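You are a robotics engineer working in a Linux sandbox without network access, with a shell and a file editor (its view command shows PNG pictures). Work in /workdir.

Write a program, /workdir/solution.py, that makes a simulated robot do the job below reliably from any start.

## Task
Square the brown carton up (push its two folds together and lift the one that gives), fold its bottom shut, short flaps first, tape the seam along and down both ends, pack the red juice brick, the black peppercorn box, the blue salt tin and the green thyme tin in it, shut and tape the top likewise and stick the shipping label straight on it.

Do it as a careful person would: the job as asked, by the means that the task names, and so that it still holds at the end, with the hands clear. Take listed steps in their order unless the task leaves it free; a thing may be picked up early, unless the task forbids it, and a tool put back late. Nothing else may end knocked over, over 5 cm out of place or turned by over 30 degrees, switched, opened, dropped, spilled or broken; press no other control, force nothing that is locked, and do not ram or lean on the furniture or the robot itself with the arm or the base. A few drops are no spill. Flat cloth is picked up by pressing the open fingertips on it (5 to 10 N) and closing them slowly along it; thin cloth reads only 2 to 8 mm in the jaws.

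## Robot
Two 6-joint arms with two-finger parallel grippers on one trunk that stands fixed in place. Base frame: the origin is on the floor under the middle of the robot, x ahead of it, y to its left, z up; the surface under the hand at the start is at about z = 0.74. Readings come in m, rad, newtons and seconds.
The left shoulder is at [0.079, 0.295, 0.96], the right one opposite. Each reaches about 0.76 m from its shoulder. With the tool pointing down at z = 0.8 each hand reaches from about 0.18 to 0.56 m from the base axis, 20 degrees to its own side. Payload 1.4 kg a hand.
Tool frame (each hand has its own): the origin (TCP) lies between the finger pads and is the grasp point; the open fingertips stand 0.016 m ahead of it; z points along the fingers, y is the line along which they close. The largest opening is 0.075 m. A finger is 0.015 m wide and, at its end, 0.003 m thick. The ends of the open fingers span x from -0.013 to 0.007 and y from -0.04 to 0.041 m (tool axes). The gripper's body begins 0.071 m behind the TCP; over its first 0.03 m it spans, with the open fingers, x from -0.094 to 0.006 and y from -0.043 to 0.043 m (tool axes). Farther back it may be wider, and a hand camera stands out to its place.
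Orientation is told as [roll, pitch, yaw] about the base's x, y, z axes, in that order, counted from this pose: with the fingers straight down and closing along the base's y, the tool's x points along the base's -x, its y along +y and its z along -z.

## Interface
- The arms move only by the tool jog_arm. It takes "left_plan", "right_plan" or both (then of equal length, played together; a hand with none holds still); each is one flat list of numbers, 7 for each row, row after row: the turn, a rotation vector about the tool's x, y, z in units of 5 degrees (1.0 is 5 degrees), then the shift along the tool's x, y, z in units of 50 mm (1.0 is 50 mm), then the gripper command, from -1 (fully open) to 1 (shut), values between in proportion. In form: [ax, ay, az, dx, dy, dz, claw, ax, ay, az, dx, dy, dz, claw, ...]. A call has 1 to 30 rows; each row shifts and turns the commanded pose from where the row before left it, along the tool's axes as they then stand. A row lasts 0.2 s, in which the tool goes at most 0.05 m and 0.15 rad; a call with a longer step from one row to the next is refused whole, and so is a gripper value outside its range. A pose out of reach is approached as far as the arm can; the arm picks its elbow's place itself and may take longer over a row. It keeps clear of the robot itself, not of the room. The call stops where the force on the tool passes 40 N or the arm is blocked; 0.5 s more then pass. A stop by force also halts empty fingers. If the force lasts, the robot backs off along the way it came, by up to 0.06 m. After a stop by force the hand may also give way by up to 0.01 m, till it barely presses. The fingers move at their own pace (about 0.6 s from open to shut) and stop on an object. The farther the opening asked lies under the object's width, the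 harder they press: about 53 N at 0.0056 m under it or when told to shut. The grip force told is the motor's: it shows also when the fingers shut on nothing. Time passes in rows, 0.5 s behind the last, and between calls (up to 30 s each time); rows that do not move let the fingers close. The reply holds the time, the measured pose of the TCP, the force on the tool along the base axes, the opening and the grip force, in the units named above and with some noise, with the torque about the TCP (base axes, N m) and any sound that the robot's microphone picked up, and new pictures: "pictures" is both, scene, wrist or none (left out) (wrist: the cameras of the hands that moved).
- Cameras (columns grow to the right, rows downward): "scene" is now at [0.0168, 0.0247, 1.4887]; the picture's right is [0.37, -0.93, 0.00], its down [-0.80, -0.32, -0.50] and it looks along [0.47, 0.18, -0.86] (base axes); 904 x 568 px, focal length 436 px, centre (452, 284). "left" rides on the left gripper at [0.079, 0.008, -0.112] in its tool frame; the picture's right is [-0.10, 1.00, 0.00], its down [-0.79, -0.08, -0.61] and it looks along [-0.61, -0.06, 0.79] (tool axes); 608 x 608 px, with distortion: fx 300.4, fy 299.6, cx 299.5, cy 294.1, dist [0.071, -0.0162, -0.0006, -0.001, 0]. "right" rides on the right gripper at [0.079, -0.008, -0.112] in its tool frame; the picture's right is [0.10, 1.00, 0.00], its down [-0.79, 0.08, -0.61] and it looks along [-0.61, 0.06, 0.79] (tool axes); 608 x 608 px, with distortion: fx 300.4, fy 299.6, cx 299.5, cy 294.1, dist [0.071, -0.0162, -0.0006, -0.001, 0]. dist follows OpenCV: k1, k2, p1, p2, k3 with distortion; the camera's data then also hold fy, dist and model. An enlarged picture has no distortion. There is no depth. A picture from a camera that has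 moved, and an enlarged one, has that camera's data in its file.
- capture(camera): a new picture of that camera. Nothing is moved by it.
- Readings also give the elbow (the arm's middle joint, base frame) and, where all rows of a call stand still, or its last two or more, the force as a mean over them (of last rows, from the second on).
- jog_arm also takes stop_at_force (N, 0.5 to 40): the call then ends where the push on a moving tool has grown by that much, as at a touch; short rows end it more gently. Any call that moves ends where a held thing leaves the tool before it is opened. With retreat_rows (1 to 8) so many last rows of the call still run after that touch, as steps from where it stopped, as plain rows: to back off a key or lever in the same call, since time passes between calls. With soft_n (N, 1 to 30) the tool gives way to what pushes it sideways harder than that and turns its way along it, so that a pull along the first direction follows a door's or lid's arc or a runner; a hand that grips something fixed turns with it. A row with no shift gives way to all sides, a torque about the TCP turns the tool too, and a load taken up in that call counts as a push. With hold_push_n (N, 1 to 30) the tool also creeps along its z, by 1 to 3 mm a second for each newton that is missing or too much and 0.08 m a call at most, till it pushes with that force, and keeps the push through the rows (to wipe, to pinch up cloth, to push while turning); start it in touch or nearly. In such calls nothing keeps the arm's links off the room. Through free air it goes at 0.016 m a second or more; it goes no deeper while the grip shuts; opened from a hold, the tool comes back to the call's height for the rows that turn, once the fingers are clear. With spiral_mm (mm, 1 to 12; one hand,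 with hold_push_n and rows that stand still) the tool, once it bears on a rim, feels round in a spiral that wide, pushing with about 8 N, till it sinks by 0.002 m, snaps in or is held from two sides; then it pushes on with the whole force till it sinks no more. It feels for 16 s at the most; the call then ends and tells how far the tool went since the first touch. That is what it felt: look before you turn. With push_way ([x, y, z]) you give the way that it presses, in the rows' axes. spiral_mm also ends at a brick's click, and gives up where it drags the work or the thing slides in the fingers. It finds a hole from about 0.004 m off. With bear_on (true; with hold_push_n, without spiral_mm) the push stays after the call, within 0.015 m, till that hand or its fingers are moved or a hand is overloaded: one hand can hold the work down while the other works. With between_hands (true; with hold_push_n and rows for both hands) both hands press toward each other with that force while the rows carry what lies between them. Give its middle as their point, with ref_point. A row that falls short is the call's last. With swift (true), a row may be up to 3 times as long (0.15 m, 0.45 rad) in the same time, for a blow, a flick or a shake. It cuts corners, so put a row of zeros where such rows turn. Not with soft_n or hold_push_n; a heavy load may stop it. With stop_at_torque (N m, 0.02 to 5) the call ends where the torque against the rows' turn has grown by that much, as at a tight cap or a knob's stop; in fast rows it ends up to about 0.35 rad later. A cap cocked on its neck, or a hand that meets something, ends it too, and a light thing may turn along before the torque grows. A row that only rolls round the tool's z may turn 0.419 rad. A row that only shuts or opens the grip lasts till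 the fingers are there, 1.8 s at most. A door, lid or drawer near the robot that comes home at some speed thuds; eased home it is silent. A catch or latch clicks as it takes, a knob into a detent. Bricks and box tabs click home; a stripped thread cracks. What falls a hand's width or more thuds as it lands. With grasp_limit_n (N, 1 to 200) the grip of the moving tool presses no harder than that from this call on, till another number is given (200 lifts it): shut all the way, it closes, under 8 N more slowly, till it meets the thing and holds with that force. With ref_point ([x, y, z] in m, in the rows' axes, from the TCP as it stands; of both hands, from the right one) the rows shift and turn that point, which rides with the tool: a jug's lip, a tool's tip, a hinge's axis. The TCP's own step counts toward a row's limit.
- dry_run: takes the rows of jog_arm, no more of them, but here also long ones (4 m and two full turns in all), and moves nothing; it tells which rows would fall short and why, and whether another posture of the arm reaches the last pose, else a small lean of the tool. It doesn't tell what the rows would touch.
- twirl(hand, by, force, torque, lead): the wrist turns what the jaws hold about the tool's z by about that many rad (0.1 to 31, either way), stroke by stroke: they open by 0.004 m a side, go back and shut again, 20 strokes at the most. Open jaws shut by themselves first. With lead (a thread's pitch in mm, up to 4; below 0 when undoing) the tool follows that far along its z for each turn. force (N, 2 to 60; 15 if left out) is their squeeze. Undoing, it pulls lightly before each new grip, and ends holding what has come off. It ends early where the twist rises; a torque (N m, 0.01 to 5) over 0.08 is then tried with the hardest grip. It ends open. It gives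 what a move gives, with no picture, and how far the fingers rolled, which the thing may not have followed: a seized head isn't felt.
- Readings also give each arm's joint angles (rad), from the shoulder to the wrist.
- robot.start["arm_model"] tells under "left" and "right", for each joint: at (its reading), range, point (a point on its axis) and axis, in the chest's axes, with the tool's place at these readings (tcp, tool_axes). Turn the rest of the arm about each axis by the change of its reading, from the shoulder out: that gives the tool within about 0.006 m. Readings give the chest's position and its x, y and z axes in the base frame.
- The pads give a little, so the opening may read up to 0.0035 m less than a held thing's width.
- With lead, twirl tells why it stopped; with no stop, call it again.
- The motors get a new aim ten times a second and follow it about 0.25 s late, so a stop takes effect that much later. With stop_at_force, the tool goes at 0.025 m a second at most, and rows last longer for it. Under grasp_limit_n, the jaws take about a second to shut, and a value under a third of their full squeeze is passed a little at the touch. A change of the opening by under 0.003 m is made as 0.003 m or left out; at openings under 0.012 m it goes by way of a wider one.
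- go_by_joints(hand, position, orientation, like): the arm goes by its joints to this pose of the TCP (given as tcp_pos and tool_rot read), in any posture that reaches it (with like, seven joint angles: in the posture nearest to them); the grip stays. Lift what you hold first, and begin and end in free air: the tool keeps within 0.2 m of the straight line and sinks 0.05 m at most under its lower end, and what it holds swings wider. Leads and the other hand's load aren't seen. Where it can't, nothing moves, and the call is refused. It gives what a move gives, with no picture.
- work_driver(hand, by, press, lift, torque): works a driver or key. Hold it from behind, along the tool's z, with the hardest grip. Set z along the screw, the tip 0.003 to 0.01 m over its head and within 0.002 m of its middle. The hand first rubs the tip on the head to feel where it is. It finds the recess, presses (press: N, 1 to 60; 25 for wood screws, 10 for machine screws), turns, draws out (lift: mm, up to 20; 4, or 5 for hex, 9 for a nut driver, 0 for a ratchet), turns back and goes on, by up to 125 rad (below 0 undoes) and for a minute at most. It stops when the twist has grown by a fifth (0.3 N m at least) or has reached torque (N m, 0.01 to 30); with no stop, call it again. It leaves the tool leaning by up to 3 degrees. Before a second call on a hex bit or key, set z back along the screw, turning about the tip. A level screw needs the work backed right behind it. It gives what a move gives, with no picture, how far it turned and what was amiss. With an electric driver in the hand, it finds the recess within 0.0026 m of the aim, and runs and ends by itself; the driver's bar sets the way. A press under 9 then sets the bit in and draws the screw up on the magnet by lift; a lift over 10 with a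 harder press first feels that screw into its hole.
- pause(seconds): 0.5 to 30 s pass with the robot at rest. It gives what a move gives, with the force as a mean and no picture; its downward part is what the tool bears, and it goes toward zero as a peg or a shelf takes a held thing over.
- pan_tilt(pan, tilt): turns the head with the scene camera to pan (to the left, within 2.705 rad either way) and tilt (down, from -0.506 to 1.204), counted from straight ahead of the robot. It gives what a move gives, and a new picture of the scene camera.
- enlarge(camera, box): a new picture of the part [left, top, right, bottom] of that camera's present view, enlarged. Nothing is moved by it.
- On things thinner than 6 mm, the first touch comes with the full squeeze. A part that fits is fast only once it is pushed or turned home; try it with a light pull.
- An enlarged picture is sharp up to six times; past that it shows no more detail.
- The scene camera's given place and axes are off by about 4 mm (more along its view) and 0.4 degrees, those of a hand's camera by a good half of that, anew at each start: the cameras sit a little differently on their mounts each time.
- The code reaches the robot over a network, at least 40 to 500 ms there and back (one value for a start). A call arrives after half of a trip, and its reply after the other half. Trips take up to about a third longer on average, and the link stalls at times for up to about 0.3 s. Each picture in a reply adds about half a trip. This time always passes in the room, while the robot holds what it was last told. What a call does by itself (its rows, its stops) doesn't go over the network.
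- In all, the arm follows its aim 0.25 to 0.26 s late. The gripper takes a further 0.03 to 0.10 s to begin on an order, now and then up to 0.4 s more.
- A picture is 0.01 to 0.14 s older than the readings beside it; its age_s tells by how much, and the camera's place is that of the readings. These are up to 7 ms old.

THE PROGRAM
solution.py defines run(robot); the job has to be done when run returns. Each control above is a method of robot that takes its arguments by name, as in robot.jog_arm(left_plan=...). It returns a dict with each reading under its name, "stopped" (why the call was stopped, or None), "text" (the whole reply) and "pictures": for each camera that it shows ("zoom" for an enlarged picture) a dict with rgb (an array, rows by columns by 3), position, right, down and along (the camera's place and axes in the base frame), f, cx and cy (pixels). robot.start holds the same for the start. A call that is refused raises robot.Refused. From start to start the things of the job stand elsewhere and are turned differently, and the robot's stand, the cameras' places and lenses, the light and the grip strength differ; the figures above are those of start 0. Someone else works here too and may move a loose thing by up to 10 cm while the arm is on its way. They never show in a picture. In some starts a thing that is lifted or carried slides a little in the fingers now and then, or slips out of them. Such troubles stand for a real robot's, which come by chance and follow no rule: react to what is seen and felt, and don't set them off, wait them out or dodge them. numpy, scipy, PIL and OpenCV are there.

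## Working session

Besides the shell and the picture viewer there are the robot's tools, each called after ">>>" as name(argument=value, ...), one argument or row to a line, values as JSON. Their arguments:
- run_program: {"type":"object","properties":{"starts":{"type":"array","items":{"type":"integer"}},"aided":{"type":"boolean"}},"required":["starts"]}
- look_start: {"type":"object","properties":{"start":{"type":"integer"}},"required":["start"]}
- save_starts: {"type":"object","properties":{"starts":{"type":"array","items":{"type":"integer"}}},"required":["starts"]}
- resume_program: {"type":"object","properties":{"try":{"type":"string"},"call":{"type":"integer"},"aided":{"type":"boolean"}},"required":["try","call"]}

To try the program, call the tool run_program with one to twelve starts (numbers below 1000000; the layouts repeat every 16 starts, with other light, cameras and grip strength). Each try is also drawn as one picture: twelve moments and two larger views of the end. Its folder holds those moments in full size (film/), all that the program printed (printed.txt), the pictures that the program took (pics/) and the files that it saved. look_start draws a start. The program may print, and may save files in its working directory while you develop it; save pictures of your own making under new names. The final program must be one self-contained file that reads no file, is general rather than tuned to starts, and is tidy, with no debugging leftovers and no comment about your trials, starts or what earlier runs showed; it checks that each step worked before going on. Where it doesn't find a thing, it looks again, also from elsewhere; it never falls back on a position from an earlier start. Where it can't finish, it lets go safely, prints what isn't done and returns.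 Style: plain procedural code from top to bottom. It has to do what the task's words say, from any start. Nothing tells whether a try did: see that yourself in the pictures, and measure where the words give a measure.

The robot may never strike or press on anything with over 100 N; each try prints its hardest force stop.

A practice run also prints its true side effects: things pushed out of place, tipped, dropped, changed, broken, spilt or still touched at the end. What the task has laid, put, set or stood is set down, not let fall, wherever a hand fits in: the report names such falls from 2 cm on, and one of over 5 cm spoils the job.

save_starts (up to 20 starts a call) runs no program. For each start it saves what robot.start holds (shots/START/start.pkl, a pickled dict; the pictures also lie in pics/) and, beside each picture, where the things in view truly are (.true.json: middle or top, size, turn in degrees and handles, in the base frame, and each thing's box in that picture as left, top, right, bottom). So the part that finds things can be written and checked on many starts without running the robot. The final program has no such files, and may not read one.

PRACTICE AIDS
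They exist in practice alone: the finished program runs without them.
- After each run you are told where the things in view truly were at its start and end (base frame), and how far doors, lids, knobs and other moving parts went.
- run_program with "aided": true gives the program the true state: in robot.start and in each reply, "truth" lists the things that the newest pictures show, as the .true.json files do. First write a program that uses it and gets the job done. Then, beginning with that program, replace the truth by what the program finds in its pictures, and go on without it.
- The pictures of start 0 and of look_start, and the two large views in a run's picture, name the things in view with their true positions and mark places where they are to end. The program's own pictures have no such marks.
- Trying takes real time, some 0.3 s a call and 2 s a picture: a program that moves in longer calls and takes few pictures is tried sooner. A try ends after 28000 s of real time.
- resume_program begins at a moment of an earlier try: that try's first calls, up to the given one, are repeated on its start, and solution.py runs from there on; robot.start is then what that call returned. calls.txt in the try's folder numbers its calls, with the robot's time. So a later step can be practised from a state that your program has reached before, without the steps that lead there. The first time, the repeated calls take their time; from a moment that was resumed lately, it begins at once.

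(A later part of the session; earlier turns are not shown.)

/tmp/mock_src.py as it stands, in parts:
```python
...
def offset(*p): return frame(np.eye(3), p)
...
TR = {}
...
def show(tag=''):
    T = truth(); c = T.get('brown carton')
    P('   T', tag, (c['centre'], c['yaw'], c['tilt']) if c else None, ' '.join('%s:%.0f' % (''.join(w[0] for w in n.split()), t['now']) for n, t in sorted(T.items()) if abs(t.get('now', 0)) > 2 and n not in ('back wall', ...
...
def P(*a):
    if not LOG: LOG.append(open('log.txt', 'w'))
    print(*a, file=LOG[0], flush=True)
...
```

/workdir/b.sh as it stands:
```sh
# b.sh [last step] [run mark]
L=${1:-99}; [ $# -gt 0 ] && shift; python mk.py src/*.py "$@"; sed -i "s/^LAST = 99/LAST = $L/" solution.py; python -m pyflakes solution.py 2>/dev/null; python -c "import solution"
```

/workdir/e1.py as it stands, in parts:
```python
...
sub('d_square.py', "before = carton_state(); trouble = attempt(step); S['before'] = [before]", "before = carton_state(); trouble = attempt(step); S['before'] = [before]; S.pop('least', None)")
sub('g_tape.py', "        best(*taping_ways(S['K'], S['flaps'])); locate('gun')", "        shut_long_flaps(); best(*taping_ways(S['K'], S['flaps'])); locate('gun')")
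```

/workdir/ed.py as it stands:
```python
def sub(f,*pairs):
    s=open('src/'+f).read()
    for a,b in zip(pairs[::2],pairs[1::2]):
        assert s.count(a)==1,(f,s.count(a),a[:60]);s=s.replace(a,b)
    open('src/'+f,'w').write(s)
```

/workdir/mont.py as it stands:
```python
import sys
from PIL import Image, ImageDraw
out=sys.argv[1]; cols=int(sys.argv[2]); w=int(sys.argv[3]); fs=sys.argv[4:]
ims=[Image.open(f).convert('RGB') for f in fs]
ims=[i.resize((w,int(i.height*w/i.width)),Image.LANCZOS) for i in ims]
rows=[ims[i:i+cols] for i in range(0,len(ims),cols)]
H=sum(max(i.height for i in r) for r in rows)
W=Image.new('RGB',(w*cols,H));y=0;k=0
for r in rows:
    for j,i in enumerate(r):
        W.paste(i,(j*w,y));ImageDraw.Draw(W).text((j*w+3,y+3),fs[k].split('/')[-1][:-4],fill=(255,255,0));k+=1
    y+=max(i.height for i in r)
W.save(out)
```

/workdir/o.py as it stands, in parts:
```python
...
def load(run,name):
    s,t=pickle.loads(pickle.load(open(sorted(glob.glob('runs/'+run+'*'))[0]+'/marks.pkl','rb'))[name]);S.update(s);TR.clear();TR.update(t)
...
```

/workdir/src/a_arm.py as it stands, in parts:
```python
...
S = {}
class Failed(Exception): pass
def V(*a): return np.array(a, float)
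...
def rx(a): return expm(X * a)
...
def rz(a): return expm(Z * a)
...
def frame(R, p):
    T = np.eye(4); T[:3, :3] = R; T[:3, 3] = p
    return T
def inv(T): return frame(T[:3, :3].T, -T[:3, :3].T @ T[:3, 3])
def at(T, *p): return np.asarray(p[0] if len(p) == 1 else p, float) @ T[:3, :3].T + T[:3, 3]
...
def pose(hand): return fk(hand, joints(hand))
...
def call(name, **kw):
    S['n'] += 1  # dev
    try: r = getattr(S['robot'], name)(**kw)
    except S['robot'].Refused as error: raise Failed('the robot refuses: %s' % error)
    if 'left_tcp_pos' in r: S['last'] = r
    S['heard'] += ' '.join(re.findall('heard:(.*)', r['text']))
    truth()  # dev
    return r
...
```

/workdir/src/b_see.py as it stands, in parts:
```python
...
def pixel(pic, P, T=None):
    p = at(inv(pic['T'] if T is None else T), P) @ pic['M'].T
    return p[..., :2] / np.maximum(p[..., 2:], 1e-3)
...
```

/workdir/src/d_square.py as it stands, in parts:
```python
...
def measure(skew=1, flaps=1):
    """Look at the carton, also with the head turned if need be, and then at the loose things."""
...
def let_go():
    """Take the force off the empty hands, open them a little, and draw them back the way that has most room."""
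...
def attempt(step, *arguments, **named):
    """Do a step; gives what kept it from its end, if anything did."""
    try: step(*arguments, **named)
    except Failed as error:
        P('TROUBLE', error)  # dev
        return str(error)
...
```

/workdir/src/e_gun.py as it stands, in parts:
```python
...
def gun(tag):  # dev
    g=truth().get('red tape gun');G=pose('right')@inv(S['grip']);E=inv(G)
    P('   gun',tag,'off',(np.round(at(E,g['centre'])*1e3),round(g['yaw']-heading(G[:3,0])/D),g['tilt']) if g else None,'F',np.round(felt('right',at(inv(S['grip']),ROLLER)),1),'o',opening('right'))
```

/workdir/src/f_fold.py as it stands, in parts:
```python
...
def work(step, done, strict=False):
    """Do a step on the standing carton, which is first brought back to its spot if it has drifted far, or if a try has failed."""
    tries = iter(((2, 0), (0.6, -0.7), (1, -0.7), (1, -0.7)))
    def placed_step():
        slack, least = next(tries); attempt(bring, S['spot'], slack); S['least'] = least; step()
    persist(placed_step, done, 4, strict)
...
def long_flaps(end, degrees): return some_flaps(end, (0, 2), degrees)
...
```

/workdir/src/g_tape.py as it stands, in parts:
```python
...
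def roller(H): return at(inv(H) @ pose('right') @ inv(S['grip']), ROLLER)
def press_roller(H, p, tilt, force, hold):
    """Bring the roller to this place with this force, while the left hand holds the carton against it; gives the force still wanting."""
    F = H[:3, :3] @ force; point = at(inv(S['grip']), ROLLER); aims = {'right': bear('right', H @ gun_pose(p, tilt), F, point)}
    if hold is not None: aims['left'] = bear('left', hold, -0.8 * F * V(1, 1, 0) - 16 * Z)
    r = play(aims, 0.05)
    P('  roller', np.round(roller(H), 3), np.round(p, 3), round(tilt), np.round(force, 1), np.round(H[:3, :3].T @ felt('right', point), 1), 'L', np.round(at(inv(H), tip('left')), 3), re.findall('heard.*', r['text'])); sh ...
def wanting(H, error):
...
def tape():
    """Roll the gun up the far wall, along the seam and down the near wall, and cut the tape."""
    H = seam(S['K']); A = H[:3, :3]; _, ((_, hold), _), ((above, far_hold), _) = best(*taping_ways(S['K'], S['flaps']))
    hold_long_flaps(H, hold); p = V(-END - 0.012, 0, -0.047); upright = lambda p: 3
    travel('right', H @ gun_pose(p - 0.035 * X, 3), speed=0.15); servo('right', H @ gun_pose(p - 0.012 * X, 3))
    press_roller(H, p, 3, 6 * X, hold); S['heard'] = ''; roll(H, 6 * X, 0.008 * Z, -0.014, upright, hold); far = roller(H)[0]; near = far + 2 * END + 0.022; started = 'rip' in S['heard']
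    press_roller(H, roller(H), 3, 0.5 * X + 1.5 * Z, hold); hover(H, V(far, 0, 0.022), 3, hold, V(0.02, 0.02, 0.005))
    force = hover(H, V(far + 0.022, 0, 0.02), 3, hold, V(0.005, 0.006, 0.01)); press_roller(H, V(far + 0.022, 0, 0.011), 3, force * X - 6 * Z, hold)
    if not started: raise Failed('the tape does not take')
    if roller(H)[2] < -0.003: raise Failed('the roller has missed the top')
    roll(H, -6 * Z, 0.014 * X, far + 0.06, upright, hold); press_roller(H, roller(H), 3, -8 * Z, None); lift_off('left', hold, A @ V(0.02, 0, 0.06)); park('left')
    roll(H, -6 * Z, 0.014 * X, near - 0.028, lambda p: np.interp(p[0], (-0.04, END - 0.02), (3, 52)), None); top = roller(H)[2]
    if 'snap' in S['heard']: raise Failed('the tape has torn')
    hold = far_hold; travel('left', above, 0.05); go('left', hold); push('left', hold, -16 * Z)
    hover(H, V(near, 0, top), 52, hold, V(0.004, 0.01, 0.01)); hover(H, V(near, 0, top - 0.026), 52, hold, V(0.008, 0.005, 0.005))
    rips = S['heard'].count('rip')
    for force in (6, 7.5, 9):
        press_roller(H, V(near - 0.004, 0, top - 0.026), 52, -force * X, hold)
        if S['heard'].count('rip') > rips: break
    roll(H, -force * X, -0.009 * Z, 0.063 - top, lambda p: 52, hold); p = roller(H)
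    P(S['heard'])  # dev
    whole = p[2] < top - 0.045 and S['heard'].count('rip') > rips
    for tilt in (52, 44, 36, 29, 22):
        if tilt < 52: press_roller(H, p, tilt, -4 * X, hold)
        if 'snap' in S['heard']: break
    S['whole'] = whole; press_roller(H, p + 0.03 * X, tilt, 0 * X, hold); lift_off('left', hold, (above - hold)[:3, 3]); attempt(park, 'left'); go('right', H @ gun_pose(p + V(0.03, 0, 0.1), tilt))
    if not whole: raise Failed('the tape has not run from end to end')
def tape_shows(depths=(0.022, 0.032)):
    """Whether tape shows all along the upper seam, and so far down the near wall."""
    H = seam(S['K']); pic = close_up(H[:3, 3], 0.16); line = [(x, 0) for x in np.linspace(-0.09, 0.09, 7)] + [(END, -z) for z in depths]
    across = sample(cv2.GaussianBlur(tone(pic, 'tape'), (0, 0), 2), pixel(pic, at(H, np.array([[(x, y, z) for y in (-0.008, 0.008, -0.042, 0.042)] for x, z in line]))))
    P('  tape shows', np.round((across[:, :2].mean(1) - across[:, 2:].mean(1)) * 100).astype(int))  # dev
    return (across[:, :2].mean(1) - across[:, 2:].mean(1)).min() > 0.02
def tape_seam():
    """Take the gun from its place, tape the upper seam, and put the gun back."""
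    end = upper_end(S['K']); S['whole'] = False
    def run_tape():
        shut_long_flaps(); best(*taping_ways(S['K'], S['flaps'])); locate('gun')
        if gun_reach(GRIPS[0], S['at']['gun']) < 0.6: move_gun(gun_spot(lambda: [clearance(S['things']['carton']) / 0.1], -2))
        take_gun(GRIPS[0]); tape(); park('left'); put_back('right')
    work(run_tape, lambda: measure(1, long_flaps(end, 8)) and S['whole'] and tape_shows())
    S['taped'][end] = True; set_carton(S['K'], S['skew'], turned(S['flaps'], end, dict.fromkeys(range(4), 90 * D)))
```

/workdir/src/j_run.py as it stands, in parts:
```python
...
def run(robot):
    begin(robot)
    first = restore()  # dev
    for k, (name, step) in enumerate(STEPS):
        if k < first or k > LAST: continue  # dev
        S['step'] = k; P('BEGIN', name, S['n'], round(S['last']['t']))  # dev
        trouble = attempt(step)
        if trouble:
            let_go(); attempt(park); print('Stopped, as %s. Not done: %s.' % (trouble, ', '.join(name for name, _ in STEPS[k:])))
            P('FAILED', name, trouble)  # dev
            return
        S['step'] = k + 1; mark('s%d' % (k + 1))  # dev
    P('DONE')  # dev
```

View /workdir/v/m.png

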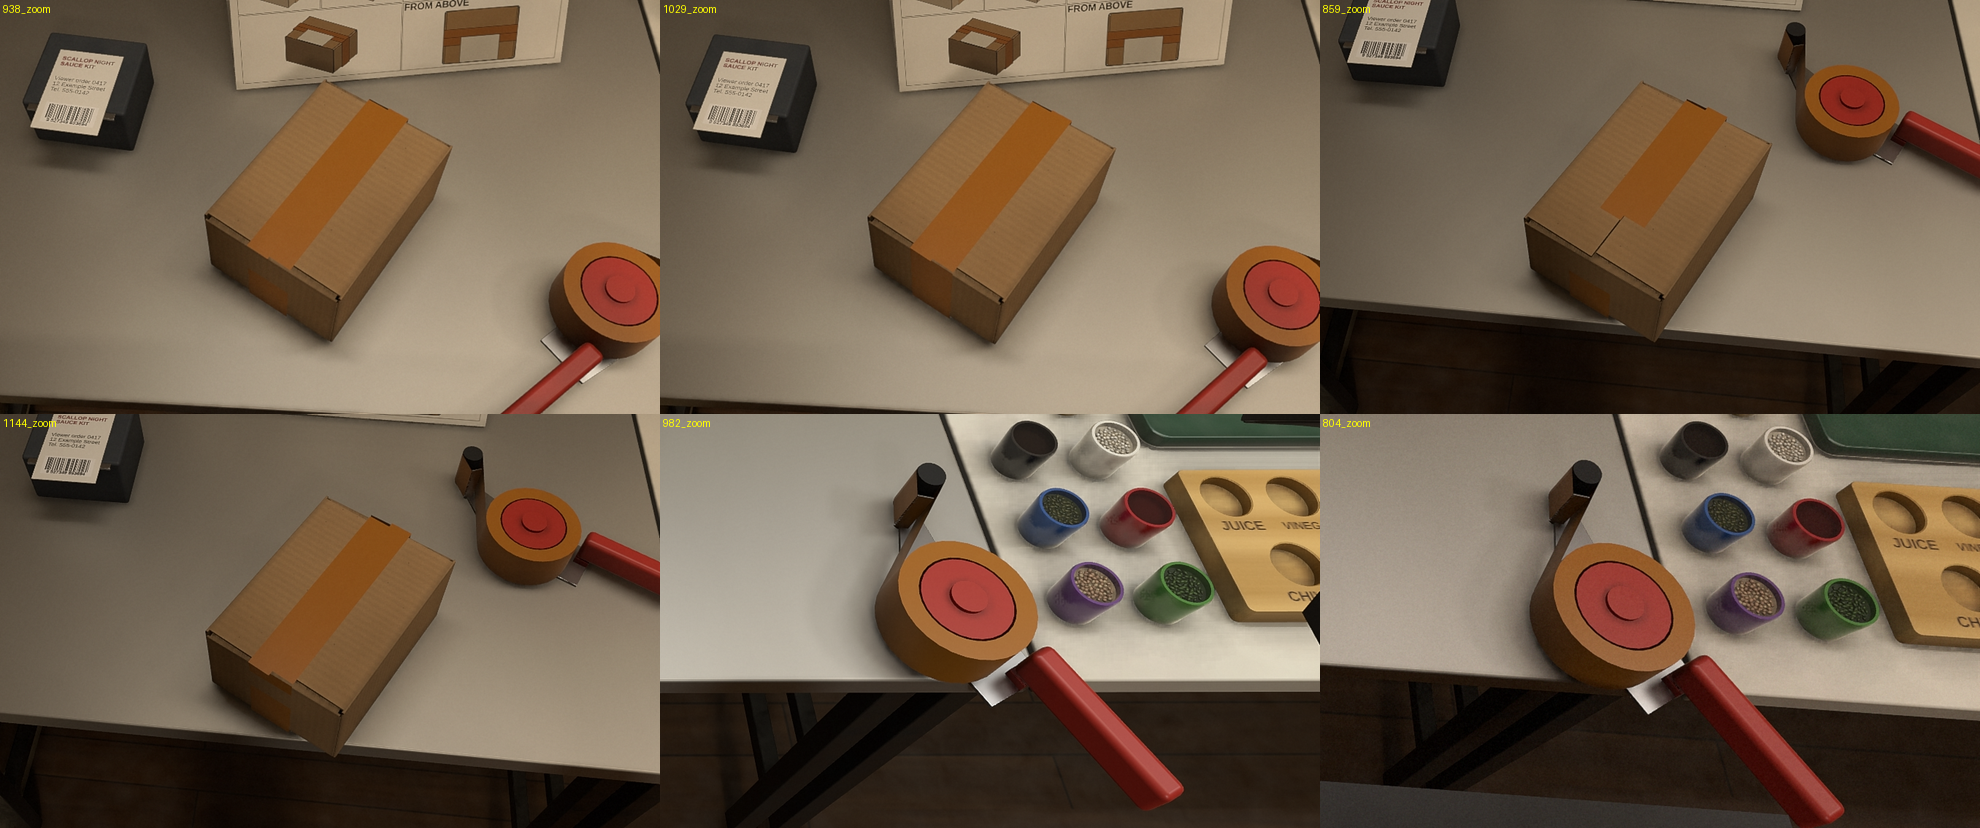

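```bash
cd /workdir && cp -r src old/src_103b && cat > e_.py <<'E'
from ed import sub
sub('g_tape.py', """re.findall('heard.*', r['text'])); show()  # dev""", """re.findall('heard.*', r['text'])); gun('')  # dev
    if S.get('peek'): call('enlarge', camera='scene', box=[int(a) for a in np.r_[pixel(S['eye'], at(H, p)) - V(90, 70), pixel(S['eye'], at(H, p)) + V(90, 70)]])  # dev""",
"    rips = S['heard'].count('rip')\n", "    rips = S['heard'].count('rip')\n    S['peek'] = True  # dev\n")
sub('j_run.py', "        trouble = attempt(step)\n", "        trouble = attempt(step)\n")
sub('g_tape.py', "    work(run_tape, lambda", "    attempt(run_tape); let_go(); measure(1, long_flaps(end, 8)); tape_shows(); return  # dev\n    work(run_tape, lambda")
E
python e_.py; sh b.sh 9 103_start65 s9; sed -n '/def gun(tag)/,$p' src/e_gun.py | head -3; python - <<'E'
import pickle
s,t=pickle.loads(pickle.load(open('/workdir/runs/103_start65/marks.pkl','rb'))['s9']); print(t['red tape gun']); print(t['brown carton']); print(list(t))
E
```

```text
runs/103_start65 call 814
def gun(tag):  # dev
    g=truth().get('red tape gun');G=pose('right')@inv(S['grip']);E=inv(G)
    P('   gun',tag,'off',(np.round(at(E,g['centre'])*1e3),round(g['yaw']-heading(G[:3,0])/D),g['tilt']) if g else None,'F',np.round(felt('right',at(inv(S['grip']),ROLLER)),1),'o',opening('right'))
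{'name': 'red tape gun', 'centre': [0.321, -0.307, 0.769], 'size': [0.307, 0.125, 0.058], 'yaw': -53.0, 'tilt': 0, 'foot_top_z': [0.74, 0.798], 'handles': [[0.252, -0.242, 0.769]]}
{'name': 'brown carton', 'centre': [0.47, 0.023, 0.795], 'size': [0.21, 0.106, 0.004], 'yaw': -31.0, 'tilt': 90, 'foot_top_z': [0.742, 0.848]}
['brown carton', 'red juice brick', 'inside', 'black peppercorn box', 'blue salt tin', 'green thyme tin', 'shipping label', 'back bottom flap', 'front bottom flap', 'back wall', 'left bottom flap', 'left wall', 'back top flap', 'front top flap', 'left top flap', 'label feeder', 'red tape gun', 'right bottom flap', 'leaflet', 'right wall', 'right top flap', 'blue thyme pot', 'purple shallot pot', 'black vinegar pot', 'red juice pot', 'green chives pot', 'white salt pot', 'yellow butter pot']
```

>>> resume_program(
  try="103_start65",
  call=814,
  aided=true,
)

```text
start 65: the program ran to its end; ended at 1479 s after 87 calls; force stops 0; side effects: none; picture: runs/104_start65/film.png
truly, at the start (base frame, m): brown carton middle [0.413, 0.04, 0.742], turned -105.0 degrees; red juice brick middle [0.348, 0.387, 0.758], turned 56.0 degrees; brown carton inside top [0.368, 0.053, 0.818], turned -105.0 degrees; black peppercorn box middle [0.453, 0.229, 0.755], turned -18.0 degrees; blue salt tin middle [0.536, 0.399, 0.76], turned -25.0 degrees; green thyme tin middle [0.343, 0.261, 0.759], turned 39.0 degrees; shipping label middle [0.557, 0.246, 0.815], turned -96.0 degrees; brown carton back bottom flap middle [0.286, -0.081, 0.751], turned to 0.0 degrees (shut 90.0, open 0.0); brown carton front bottom flap middle [0.325, 0.064, 0.742], turned to 0.0 degrees (shut 90.0, open 0.0); brown carton back wall middle [0.375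, -0.104, 0.751], turned to 178.0 degrees (shut 90.0, open 0.0); brown carton left bottom flap middle [0.337, 0.092, 0.748], turned to 0.0 degrees (shut 90.0, open 0.0); brown carton left wall middle [0.421, 0.07, 0.748], turned to 2.0 degrees (shut 90.0, open 0.0); brown carton back top flap middle [0.463, -0.128, 0.751], turned to 0.0 degrees (shut 90.0, open 0.0); brown carton front top flap middle [0.502, 0.017, 0.742], turned to 0.0 degrees (shut 90.0, open 0.0); brown carton left top flap middle [0.506, 0.047, 0.748], turned to 0.0 degrees (shut 90.0, open 0.0); label feeder middle [0.583, 0.244, 0.777], turned -96.0 degrees
truly, at the end (base frame, m): brown carton middle [0.474, 0.025, 0.795], turned -33.0 degrees; red juice brick middle [0.401, 0.02, 0.765], turned -31.0 degrees; brown carton inside top [0.431, -0.039, 0.748], turned -33.0 degrees; black peppercorn box middle [0.376, -0.042, 0.762], turned -36.0 degrees; blue salt tin middle [0.467, -0.02, 0.766], turned -53.0 degrees; green thyme tin middle [0.441, -0.081, 0.766], turned 20.0 degrees; shipping label middle [0.557, 0.246, 0.815], turned -96.0 degrees; red tape gun middle [0.323, -0.31, 0.769], turned -52.0 degrees; purple shallot pot middle [0.3, -0.52, 0.76], turned 90.0 degrees; blue thyme pot middle [0.375, -0.52, 0.76], turned 90.0 degrees
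truly, parts that move: brown carton back bottom flap turns from 90 (shut) to 0 (open) degrees: 0 at the start, -87.6 to 90.3 on the way, 90 at the end; brown carton front bottom flap turns from 90 (shut) to 0 (open) degrees: 0 at the start, -1.7 to 90.3 on the way, 90 at the end; brown carton back wall turns from 90 (shut) to 0 (open) degrees: 178 at the start, 45 to 178 on the way, 91.2 at the end; brown carton left bottom flap turns from 90 (shut) to 0 (open) degrees: 0 at the start, 0 to 104.2 on the way, 89.7 at the end; brown carton left wall turns from 90 (shut) to 0 (open) degrees: 2 at the start, 2 to 135 on the way, 88.8 at the end; brown carton back top flap turns from 90 (shut) to 0 (open) degrees: 0 at the start, -1.9 to 90.3 on the way, 90.3 at the end; brown carton front top flap turns from 90 (shut) to 0 (open) degrees: 0 at the start, -95.3 to 90.3 on the way, 90.3 at the end; brown carton left top flap turns from 90 (shut) to 0 (open) degrees: 0 at the start, -110.3 to 105.3 on the way, 90 at the end
```

```bash
cd /workdir && ls runs | tail -3 && grep -A1 "roller" runs/104_start65/log.txt | grep -v "^--\|^#" | paste - - | sed -E "s/ +/ /g; s/array//; s/L \[[^]]*\]//; s/0\.0/./g; s/ F \[[^]]*\] o [0-9.]*//" | cut -c1-170 | awk 'NR%3==0 || NR>26'; ls runs/104_start65/pics | tr '\n' ' '
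```

```text
103_start78
103_start79
104_start65
 roller [-0.111 .01 -.4 ] [-0.111 0. -.37] 3 [6. 0.1 2.1] [5.4 1.3 2.8]  ['heard: rip']	 gun off (([-3., 7., 4.]), 0, 90)
 roller [-0.111 0. -.23] [-0.111 0. -.2 ] 3 [6. 0.3 3.1] [5.7 1.6 3.5]  ['heard: rip']	 gun off (([-4., 7., 5.]), -3, 90)
 roller [-0.109 .05 .07] [-0.111 0. .22] 3 [0. 0. 0.] [-0. 2.6 2.9]  []	 gun off (([-2., 3., 5.]), 2, 89)
 roller [-.86 .01 .06] [-.89 0. .11] 3 [ 0. 0. -6.] [-0.2 1. -4.9]  ['heard: rip']	 gun off (([-5., 2., 4.]), 12, 90)
 roller [-.52 -.01 .06] [-.51 0. .06] 3 [ 0.8 0. -6. ] [ 0.6 0.4 -5.8]  []	 gun off (([-5., 3., 4.]), 7, 91)
 roller [-.2 0. .06] [-.26 0. .06] 8 [ 0.7 0.1 -6. ] [ 0. -0.4 -6.6]  ['heard: rip']	 gun off (([-4., 3., 3.]), 3, 90)
 roller [ .21 -.01 .06] [.23 0. .05] 27 [ 0.5 0.1 -6. ] [ 0.6 0.6 -5.4]  []	 gun off (([-3., 4., 3.]), 0, 90)
 roller [.61 .03 .07] [.64 0. .06] 43 [ 0.1 -0.2 -6. ] [-0.5 -1.3 -6.8]  ['heard: rip']	 gun off (([-2., 3., 3.]), 0, 90)
 roller [.98 .03 .07] [0.1 0. .08] 52 [ 0.5 -0.3 -6. ] [ 0.3 -0.6 -6. ]  ['heard: rip']	 gun off (([-2., 2., 3.]), 0, 90)
 roller [0.127 .03 .03] [0.128 0. .07] 52 [0. 0. 0.] [0.5 0.7 0.9]  []	 gun off (([-2., 1., 3.]), 0, 89)
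 roller [ 0.13 -.03 -.17] [ 0.128 0. -.19] 52 [0. 0. 0.] [-0.1 0. 0.3]  []	 gun off (([-1., 1., 2.]), 0, 90)
 roller [ 0.116 .05 -.15] [ 0.124 0. -.19] 52 [-6. -0. -0.] [-6.4 -1.5 -1.2]  []	 gun off (([-1., -3., 3.]), 1, 90)
 roller [ 0.115 .05 -.14] [ 0.124 0. -.19] 52 [-7.5 -0. -0. ] [-7.5 -1. -1.1]  []	 gun off (([-2., -3., 3.]), 1, 90)
 roller [ 0.113 .06 -.14] [ 0.124 0. -.19] 52 [-9. -0. -0.] [-8.9 -0.9 -1.3]  []	 gun off (([-3., -4., 2.]), 1, 90)
 roller [ 0.111 .08 -.29] [ 0.113 0. -.23] 52 [-9. -0. -2.] [-10.8 -2.6 -3. ]  []	 gun off (([-2., -6., 3.]), 0, 89)
 roller [ 0.112 .06 -.42] [ 0.111 0. -.38] 52 [-9. -1. -2.4] [-11.5 -4. -3.6]  []	 gun off (([-2., -5., 3.]), 1, 90)
 roller [ 0.112 .06 -.57] [ 0.112 0. -.51] 52 [-9. -1.6 -2.7] [-10.9 -3.9 -3.5]  []	 gun off (([-1., -5., 3.]), 1, 90)
 roller [ 0.114 .03 -.59] [ 0.112 .06 -.57] 44 [-4. -0. -0.] [-4.7 -0.6 -1.1]  ['heard: snap']	 gun off (([-0., -4., 3.]), 0, 91)
 roller [ 0.139 .09 -.6 ] [ 0.142 .06 -.57] 44 [0. 0. 0.] [1.1 1.6 1.3]  []	 gun off (([2., 0., 3.]), 0, 90)
875_scene.json 875_scene.png 876_zoom.json 876_zoom.png 878_right.json 878_right.png 933_zoom.json 933_zoom.png 935_zoom.json 935_zoom.png 937_zoom.json 937_zoom.png 939_zoom.json 939_zoom.png 941_zoom.json 941_zoom.png 943_zoom.json 943_zoom.png 945_zoom.json 945_zoom.png 947_zoom.json 947_zoom.png 961_zoom.json 961_zoom.png 962_scene.json 962_scene.png 963_zoom.json 963_zoom.png 
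```

```bash
cd /workdir && python mont.py v/m.png 3 660 runs/104_start65/pics/{933,937,939,943,945,963}_zoom.png
```

```text
(no output)
```

View /workdir/v/m.png

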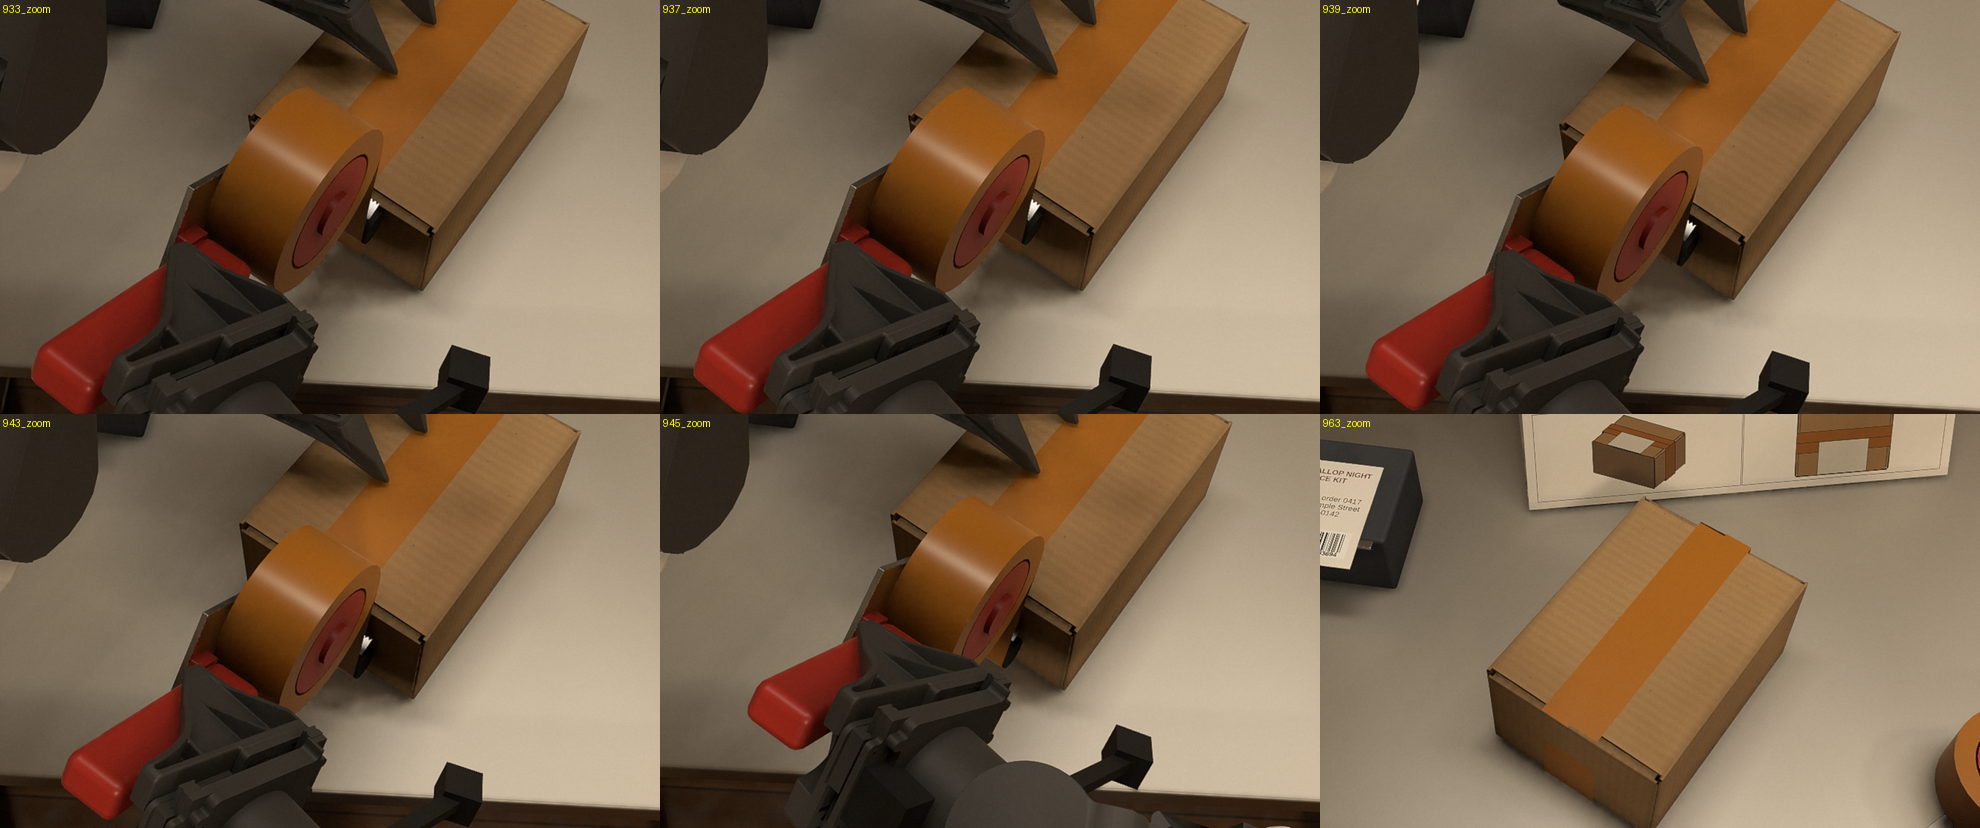

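```bash
cd /workdir && cat > t16.py <<'E'
import re,glob,sys,numpy as np
num=lambda s:np.array([float(x) for x in s.split()])
for d in sorted(sum([glob.glob('runs/%s_start*'%r) for r in sys.argv[1:]],[])):
    L=open(d+'/log.txt').read().split('\n');rows=[];step=''
    for n,l in enumerate(L):
        if l.startswith('BEGIN'): step=l.split()[3] if len(l.split())>3 else ''
        m=re.match(r'  roller \[(.*?)\] \[(.*?)\] (\d+) \[(.*?)\] \[(.*?)\] L \[(.*?)\] \[(.*)\]',l)
        if m: rows.append((num(m[1]),num(m[2]),int(m[3]),num(m[4]),num(m[5]),m[7],n,step))
    for i,r in enumerate(rows):
        if r[2]==52 and r[3][0]<-5 and rows[i-1][3][0]>-5 :
            top=[k for k in range(i-1,max(i-25,0),-1) if rows[k][3][2]==-6][:8]
            lastrip=[k for k in top if 'rip' in rows[k][5]]
            wall=[];k=i
            while k<len(rows) and rows[k][2]==52 and rows[k][3][0]<-5: wall.append(rows[k]);k+=1
            cut=[x[2] for x in rows[i:i+14] if 'snap' in x[5]][:1]
            f=lambda v:' '.join('%d'%round(a*1e3) for a in v)
            print(d[5:].replace('_start','_'),r[7][:3],'lastrip',f(rows[lastrip[0]][0]) if lastrip else None,'| end',f(rows[top[0]][0]),'Fz %.1f'%rows[top[0]][4][2],'| wall',f(r[0]),'F',*np.round(r[4]).astype(int),'|',''.join('S' if 'snap' in w[5] else 'r' if 'rip' in w[5] else '.' for w in wall),'y',f([wall[-1][0][1]]),cut)
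E
python t16.py 102 103 104
```

```text
102_48 bot lastrip 99 0 11 | end 99 0 11 Fz -4.8 | wall 120 5 -14 F -8 -3 -1 | rrr y 13 [36]
102_49 bot lastrip 95 2 11 | end 96 2 11 Fz -4.8 | wall 117 2 -17 F -4 2 1 | rr.. y 2 [44]
102_51 bot lastrip 101 2 7 | end 101 2 7 Fz -5.6 | wall 116 6 -14 F -6 -1 -1 | rrr. y 4 [36]
102_52 bot lastrip 92 1 8 | end 99 3 8 Fz -5.7 | wall 114 12 -13 F -7 -3 -2 | rrr. y 6 [36]
102_52 top lastrip 94 1 6 | end 94 1 6 Fz -4.9 | wall 110 10 -17 F -6 -2 -1 | rrrS y 6 [52]
102_53 bot lastrip 97 1 7 | end 97 1 7 Fz -5.6 | wall 114 4 -14 F -5 -1 0 | rrr. y 4 [36]
102_53 top lastrip 95 2 6 | end 96 1 6 Fz -6.1 | wall 114 3 -18 F -4 0 1 | rrrS y 3 [52]
102_54 bot lastrip 82 2 4 | end 99 0 4 Fz -5.2 | wall 114 10 -20 F -6 -2 -1 | rrr. y 6 [36]
102_54 top lastrip 95 3 5 | end 95 3 5 Fz -5.8 | wall 112 10 -18 F -6 -2 -1 | rrS y 13 [52]
102_54 top lastrip 94 2 6 | end 94 2 6 Fz -4.9 | wall 111 11 -18 F -7 -2 -1 | rrS y 13 [52]
102_54 top lastrip 96 1 4 | end 96 1 4 Fz -6.4 | wall 110 12 -21 F -6 -1 -1 | rrS y 11 [52]
102_54 top lastrip 92 2 5 | end 94 3 5 Fz -4.9 | wall 110 11 -19 F -6 -2 -1 | rr. y 12 [36]
102_55 bot lastrip 95 2 6 | end 97 2 6 Fz -5.5 | wall 115 8 -16 F -6 -2 -1 | rrr. y 4 [36]
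102_58 bot lastrip 96 1 7 | end 96 1 7 Fz -4.4 | wall 115 7 -15 F -6 -1 0 | rrr. y 5 [36]
102_58 top lastrip 93 2 5 | end 94 2 5 Fz -5.4 | wall 112 7 -19 F -6 -1 0 | rrr y 9 [44]
102_58 top lastrip 86 2 5 | end 94 2 4 Fz -5.7 | wall 112 6 -19 F -5 0 0 | rrr y 8 [44]
102_58 top lastrip 85 2 5 | end 94 2 4 Fz -4.5 | wall 112 7 -20 F -5 0 0 | rrr y 9 [44]
102_58 top lastrip 89 2 5 | end 95 2 5 Fz -5.2 | wall 112 6 -17 F -6 -2 -1 | rrrS y 8 [52]
102_59 bot lastrip 92 0 12 | end 98 2 12 Fz -5.8 | wall 116 6 -11 F -6 -1 0 | rrr. y 5 [36]
102_60 bot lastrip 96 3 7 | end 98 1 7 Fz -5.9 | wall 115 7 -15 F -6 -1 -1 | rrr. y 4 [36]
102_60 top lastrip 90 1 8 | end 96 1 8 Fz -6.0 | wall 113 9 -16 F -7 -2 -1 | rrrS y 6 [52]
102_60 top lastrip 91 0 9 | end 96 1 9 Fz -5.2 | wall 113 9 -16 F -6 -2 0 | rrr y 11 [44]
102_60 top lastrip 94 2 8 | end 94 2 8 Fz -5.2 | wall 112 9 -15 F -7 -2 -1 | rrrS y 8 [52]
102_61 bot lastrip 94 2 6 | end 99 1 6 Fz -6.9 | wall 112 8 -18 F -5 0 0 | rrr. y 3 [44]
102_61 top lastrip 90 0 6 | end 98 -1 6 Fz -4.3 | wall 109 13 -20 F -4 0 1 | ... y 11 [44]
102_61 top lastrip 81 3 5 | end 95 3 6 Fz -6.7 | wall 108 14 -19 F -6 -2 -1 | .r. y 12 [44]
102_61 top lastrip 88 1 5 | end 95 -1 5 Fz -4.7 | wall 109 12 -19 F -6 -2 -1 | r.S y 8 [52]
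102_61 top lastrip 84 0 5 | end 95 1 6 Fz -8.7 | wall 109 11 -19 F -7 -2 -2 | r.S y 8 [52]
102_62 bot lastrip 97 2 9 | end 98 2 9 Fz -5.8 | wall 116 5 -13 F -5 -1 0 | rrr. y 5 [36]
102_62 top lastrip 94 2 7 | end 94 2 7 Fz -6.0 | wall 112 10 -19 F -6 -1 0 | rrS y 9 [52]
103_65 bot lastrip 95 3 7 | end 97 2 7 Fz -5.6 | wall 114 4 -14 F -6 0 -1 | rr.r. y 3 [36]
103_65 top lastrip 97 3 7 | end 97 3 7 Fz -5.5 | wall 115 6 -14 F -6 -1 -1 | ...... y 6 [36]
103_65 top lastrip 95 3 7 | end 97 2 7 Fz -5.0 | wall 114 8 -14 F -7 -2 -2 | rrrS y 6 [52]
103_67 bot lastrip 91 1 7 | end 97 2 6 Fz -4.4 | wall 116 6 -13 F -6 -2 -1 | rr.r y 7 [36]
103_67 top lastrip 91 1 7 | end 98 0 7 Fz -4.2 | wall 116 6 -13 F -7 -2 -1 | rr.. y 12 [36]
103_68 bot lastrip 93 0 6 | end 100 1 6 Fz -5.8 | wall 117 8 -16 F -7 -2 -1 | rrr. y 3 [36]
103_68 top lastrip 53 1 4 | end 99 2 4 Fz -6.3 | wall 116 6 -20 F -6 -1 0 | ...... y 3 [44]
103_68 top lastrip 98 1 4 | end 100 1 4 Fz -6.7 | wall 115 4 -21 F -5 0 0 | rrrS y 3 [52]
103_69 bot lastrip 91 2 7 | end 95 0 7 Fz -5.2 | wall 116 4 -17 F -6 -1 0 | rrr. y 4 [36]
103_69 top lastrip 90 2 6 | end 95 3 6 Fz -7.2 | wall 113 4 -18 F -5 0 0 | rrrS y 2 [52]
103_70 bot lastrip 89 2 5 | end 100 2 5 Fz -5.5 | wall 117 11 -17 F -8 -4 -2 | rr. y 14 [36]
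103_70 top lastrip 51 1 4 | end 96 2 6 Fz -5.4 | wall 116 6 -17 F -7 -2 -1 | ...... y 8 [36]
103_70 top lastrip 94 3 5 | end 95 2 4 Fz -5.3 | wall 115 8 -19 F -6 -2 -1 | r..S y 8 [52]
103_70 top lastrip 95 2 4 | end 95 2 4 Fz -5.7 | wall 115 8 -19 F -7 -3 -2 | r..S y 6 [52]
103_70 top lastrip 94 2 5 | end 95 2 4 Fz -6.0 | wall 115 7 -19 F -7 -2 -1 | r..S y 6 [52]
103_78 bot lastrip 87 2 15 | end 98 0 14 Fz -4.5 | wall 120 6 -9 F -7 -2 0 | rrr. y 9 [36]
103_78 top lastrip 98 -1 10 | end 98 -1 10 Fz -3.4 | wall 115 10 -16 F -6 -1 0 | ..... y 17 [36]
103_78 top lastrip 99 0 10 | end 99 0 10 Fz -3.5 | wall 115 10 -12 F -6 -2 0 | ..... y 16 [36]
104_65 top lastrip 98 3 7 | end 98 3 7 Fz -6.0 | wall 116 5 -15 F -6 -2 -1 | ...... y 6 [44]
```

```bash
cd /workdir && python - <<'E'
import cv2,numpy as np
ims=[]
for f,c in (('runs/104_start65/pics/963_zoom.png',(0.38,0.74)),('runs/103_start65/pics/1029_zoom.png',(0.42,0.63)),('runs/103_start70/pics/1144_zoom.png',(0.42,0.63)),('runs/104_start65/pics/933_zoom.png',(0.55,0.52)),('runs/104_start65/pics/943_zoom.png',(0.55,0.55)),('runs/104_start65/pics/947_zoom.png',(0.55,0.55))):
    im=cv2.imread(f);h,w=im.shape[:2];x,y=int(c[0]*w),int(c[1]*h);ims.append(cv2.resize(np.clip(im[y-90:y+90,x-130:x+130]*1.7,0,255).astype(np.uint8),None,fx=2.4,fy=2.4,interpolation=cv2.INTER_CUBIC))
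cv2.imwrite('v/m.png',np.vstack([np.hstack(ims[:3]),np.hstack(ims[3:])]))
E
```

```text
(no output)
```

View /workdir/v/m.png

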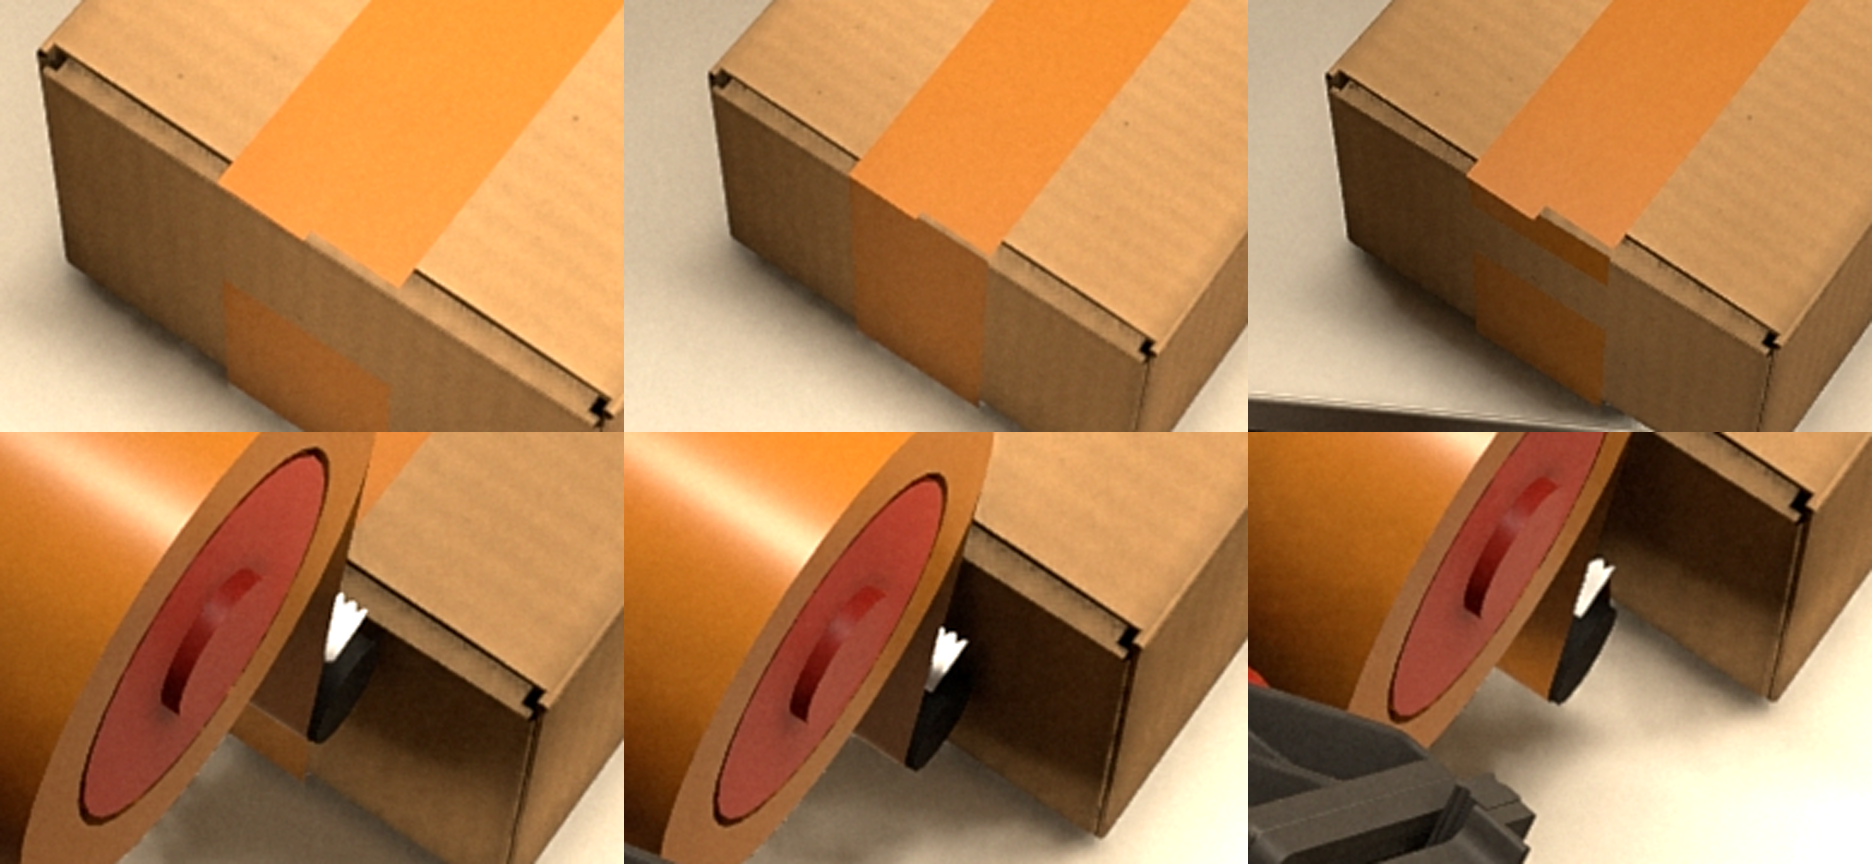

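```bash
cd /workdir && cat > e_.py <<'E'
from ed import sub
sub('g_tape.py', "    S['peek'] = True  # dev\n", """    probe(H, near, top, hold)  # dev\n""")
open('src/y_probe.py','w').write('''def probe(H, near, top, hold):
    p = V(near - 0.004, 0, top - 0.026)
    def one(tag, p, tilt=52, force=6, yaw=0, roll=0, hold=hold):
        G = H @ offset(*p) @ frame(rz(yaw * D) @ rx(roll * D), 0 * Z) @ offset(*-p); n = S['heard'].count('rip'); P('PROBE', tag)
        attempt(press_roller, G, p, tilt, -force * X, hold); E = inv(H) @ pose('right') @ inv(S['grip']); c = TR['brown carton']
        P('PROBED', tag, S['heard'].count('rip') - n, 'snap' in S['heard'], np.round(roller(H), 3), 'axis', np.round(E[:3, 2], 3), 'tilt %.1f' % (np.arctan2(-E[0, 0], -E[2, 0]) / D), c['centre'], c['yaw'], c['tilt'], [TR['%s top flap' % s]['now'] for s in ('front', 'back', 'left', 'right')])
    one('plain', p); one('yaw+', p, yaw=6); one('yaw-', p, yaw=-6); one('roll+', p, roll=6); one('roll-', p, roll=-6); one('tilt', p, 58)
    one('y-', p - 0.012 * Y); one('up', p + 0.01 * Z); one('up2', p + 0.018 * Z); one('down', p - 0.012 * Z); one('hard', p, force=13)
    raise Failed('probe')
''')
E
python e_.py; sh b.sh 9 103_start65 s9
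```

```text
runs/103_start65 call 814
```

>>> resume_program(
  try="103_start65",
  call=814,
  aided=true,
)

```text
start 65: the program ran to its end; ended at 1477 s after 79 calls; force stops 0; side effects: none; picture: runs/105_start65/film.png
truly, at the start (base frame, m): brown carton middle [0.413, 0.04, 0.742], turned -105.0 degrees; red juice brick middle [0.348, 0.387, 0.758], turned 56.0 degrees; brown carton inside top [0.368, 0.053, 0.818], turned -105.0 degrees; black peppercorn box middle [0.453, 0.229, 0.755], turned -18.0 degrees; blue salt tin middle [0.536, 0.399, 0.76], turned -25.0 degrees; green thyme tin middle [0.343, 0.261, 0.759], turned 39.0 degrees; shipping label middle [0.557, 0.246, 0.815], turned -96.0 degrees; brown carton back bottom flap middle [0.286, -0.081, 0.751], turned to 0.0 degrees (shut 90.0, open 0.0); brown carton front bottom flap middle [0.325, 0.064, 0.742], turned to 0.0 degrees (shut 90.0, open 0.0); brown carton back wall middle [0.375, -0.104, 0.751], turned to 178.0 degrees (shut 90.0, open 0.0); brown carton left bottom flap middle [0.337, 0.092, 0.748], turned to 0.0 degrees (shut 90.0, open 0.0); brown carton left wall middle [0.421, 0.07, 0.748], turned to 2.0 degrees (shut 90.0, open 0.0); brown carton back top flap middle [0.463, -0.128, 0.751], turned to 0.0 degrees (shut 90.0, open 0.0); brown carton front top flap middle [0.502, 0.017, 0.742], turned to 0.0 degrees (shut 90.0, open 0.0); brown carton left top flap middle [0.506, 0.047, 0.748], turned to 0.0 degrees (shut 90.0, open 0.0); label feeder middle [0.583, 0.244, 0.777], turned -96.0 degrees
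truly, at the end (base frame, m): brown carton middle [0.497, 0.003, 0.795], turned -21.0 degrees; shipping label middle [0.557, 0.246, 0.815], turned -96.0 degrees; red tape gun middle [0.321, -0.305, 0.769], turned -52.0 degrees; purple shallot pot middle [0.3, -0.52, 0.76], turned 90.0 degrees; blue thyme pot middle [0.375, -0.52, 0.76], turned 90.0 degrees; brown carton back top flap middle [0.458, -0.106, 0.848], turned to 90.2 degrees (shut 90.0, open 0.0)
truly, parts that move: brown carton back bottom flap turns from 90 (shut) to 0 (open) degrees: 0 at the start, 0 to 90 on the way, 90 at the end; brown carton front bottom flap turns from 90 (shut) to 0 (open) degrees: 0 at the start, 0 to 0 on the way, 0 at the end; brown carton back wall turns from 90 (shut) to 0 (open) degrees: 178 at the start, 91.2 to 178 on the way, 91.2 at the end; brown carton left bottom flap turns from 90 (shut) to 0 (open) degrees: 0 at the start, 0 to 89.7 on the way, 89.7 at the end; brown carton left wall turns from 90 (shut) to 0 (open) degrees: 2 at the start, 2 to 88.8 on the way, 88.8 at the end; brown carton back top flap turns from 90 (shut) to 0 (open) degrees: 0 at the start, 0 to 90.3 on the way, 90.2 at the end; brown carton front top flap turns from 90 (shut) to 0 (open) degrees: 0 at the start, 0 to 90.3 on the way, 90.3 at the end; brown carton left top flap turns from 90 (shut) to 0 (open) degrees: 0 at the start, 0 to 90 on the way, 89.9 at the end
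```

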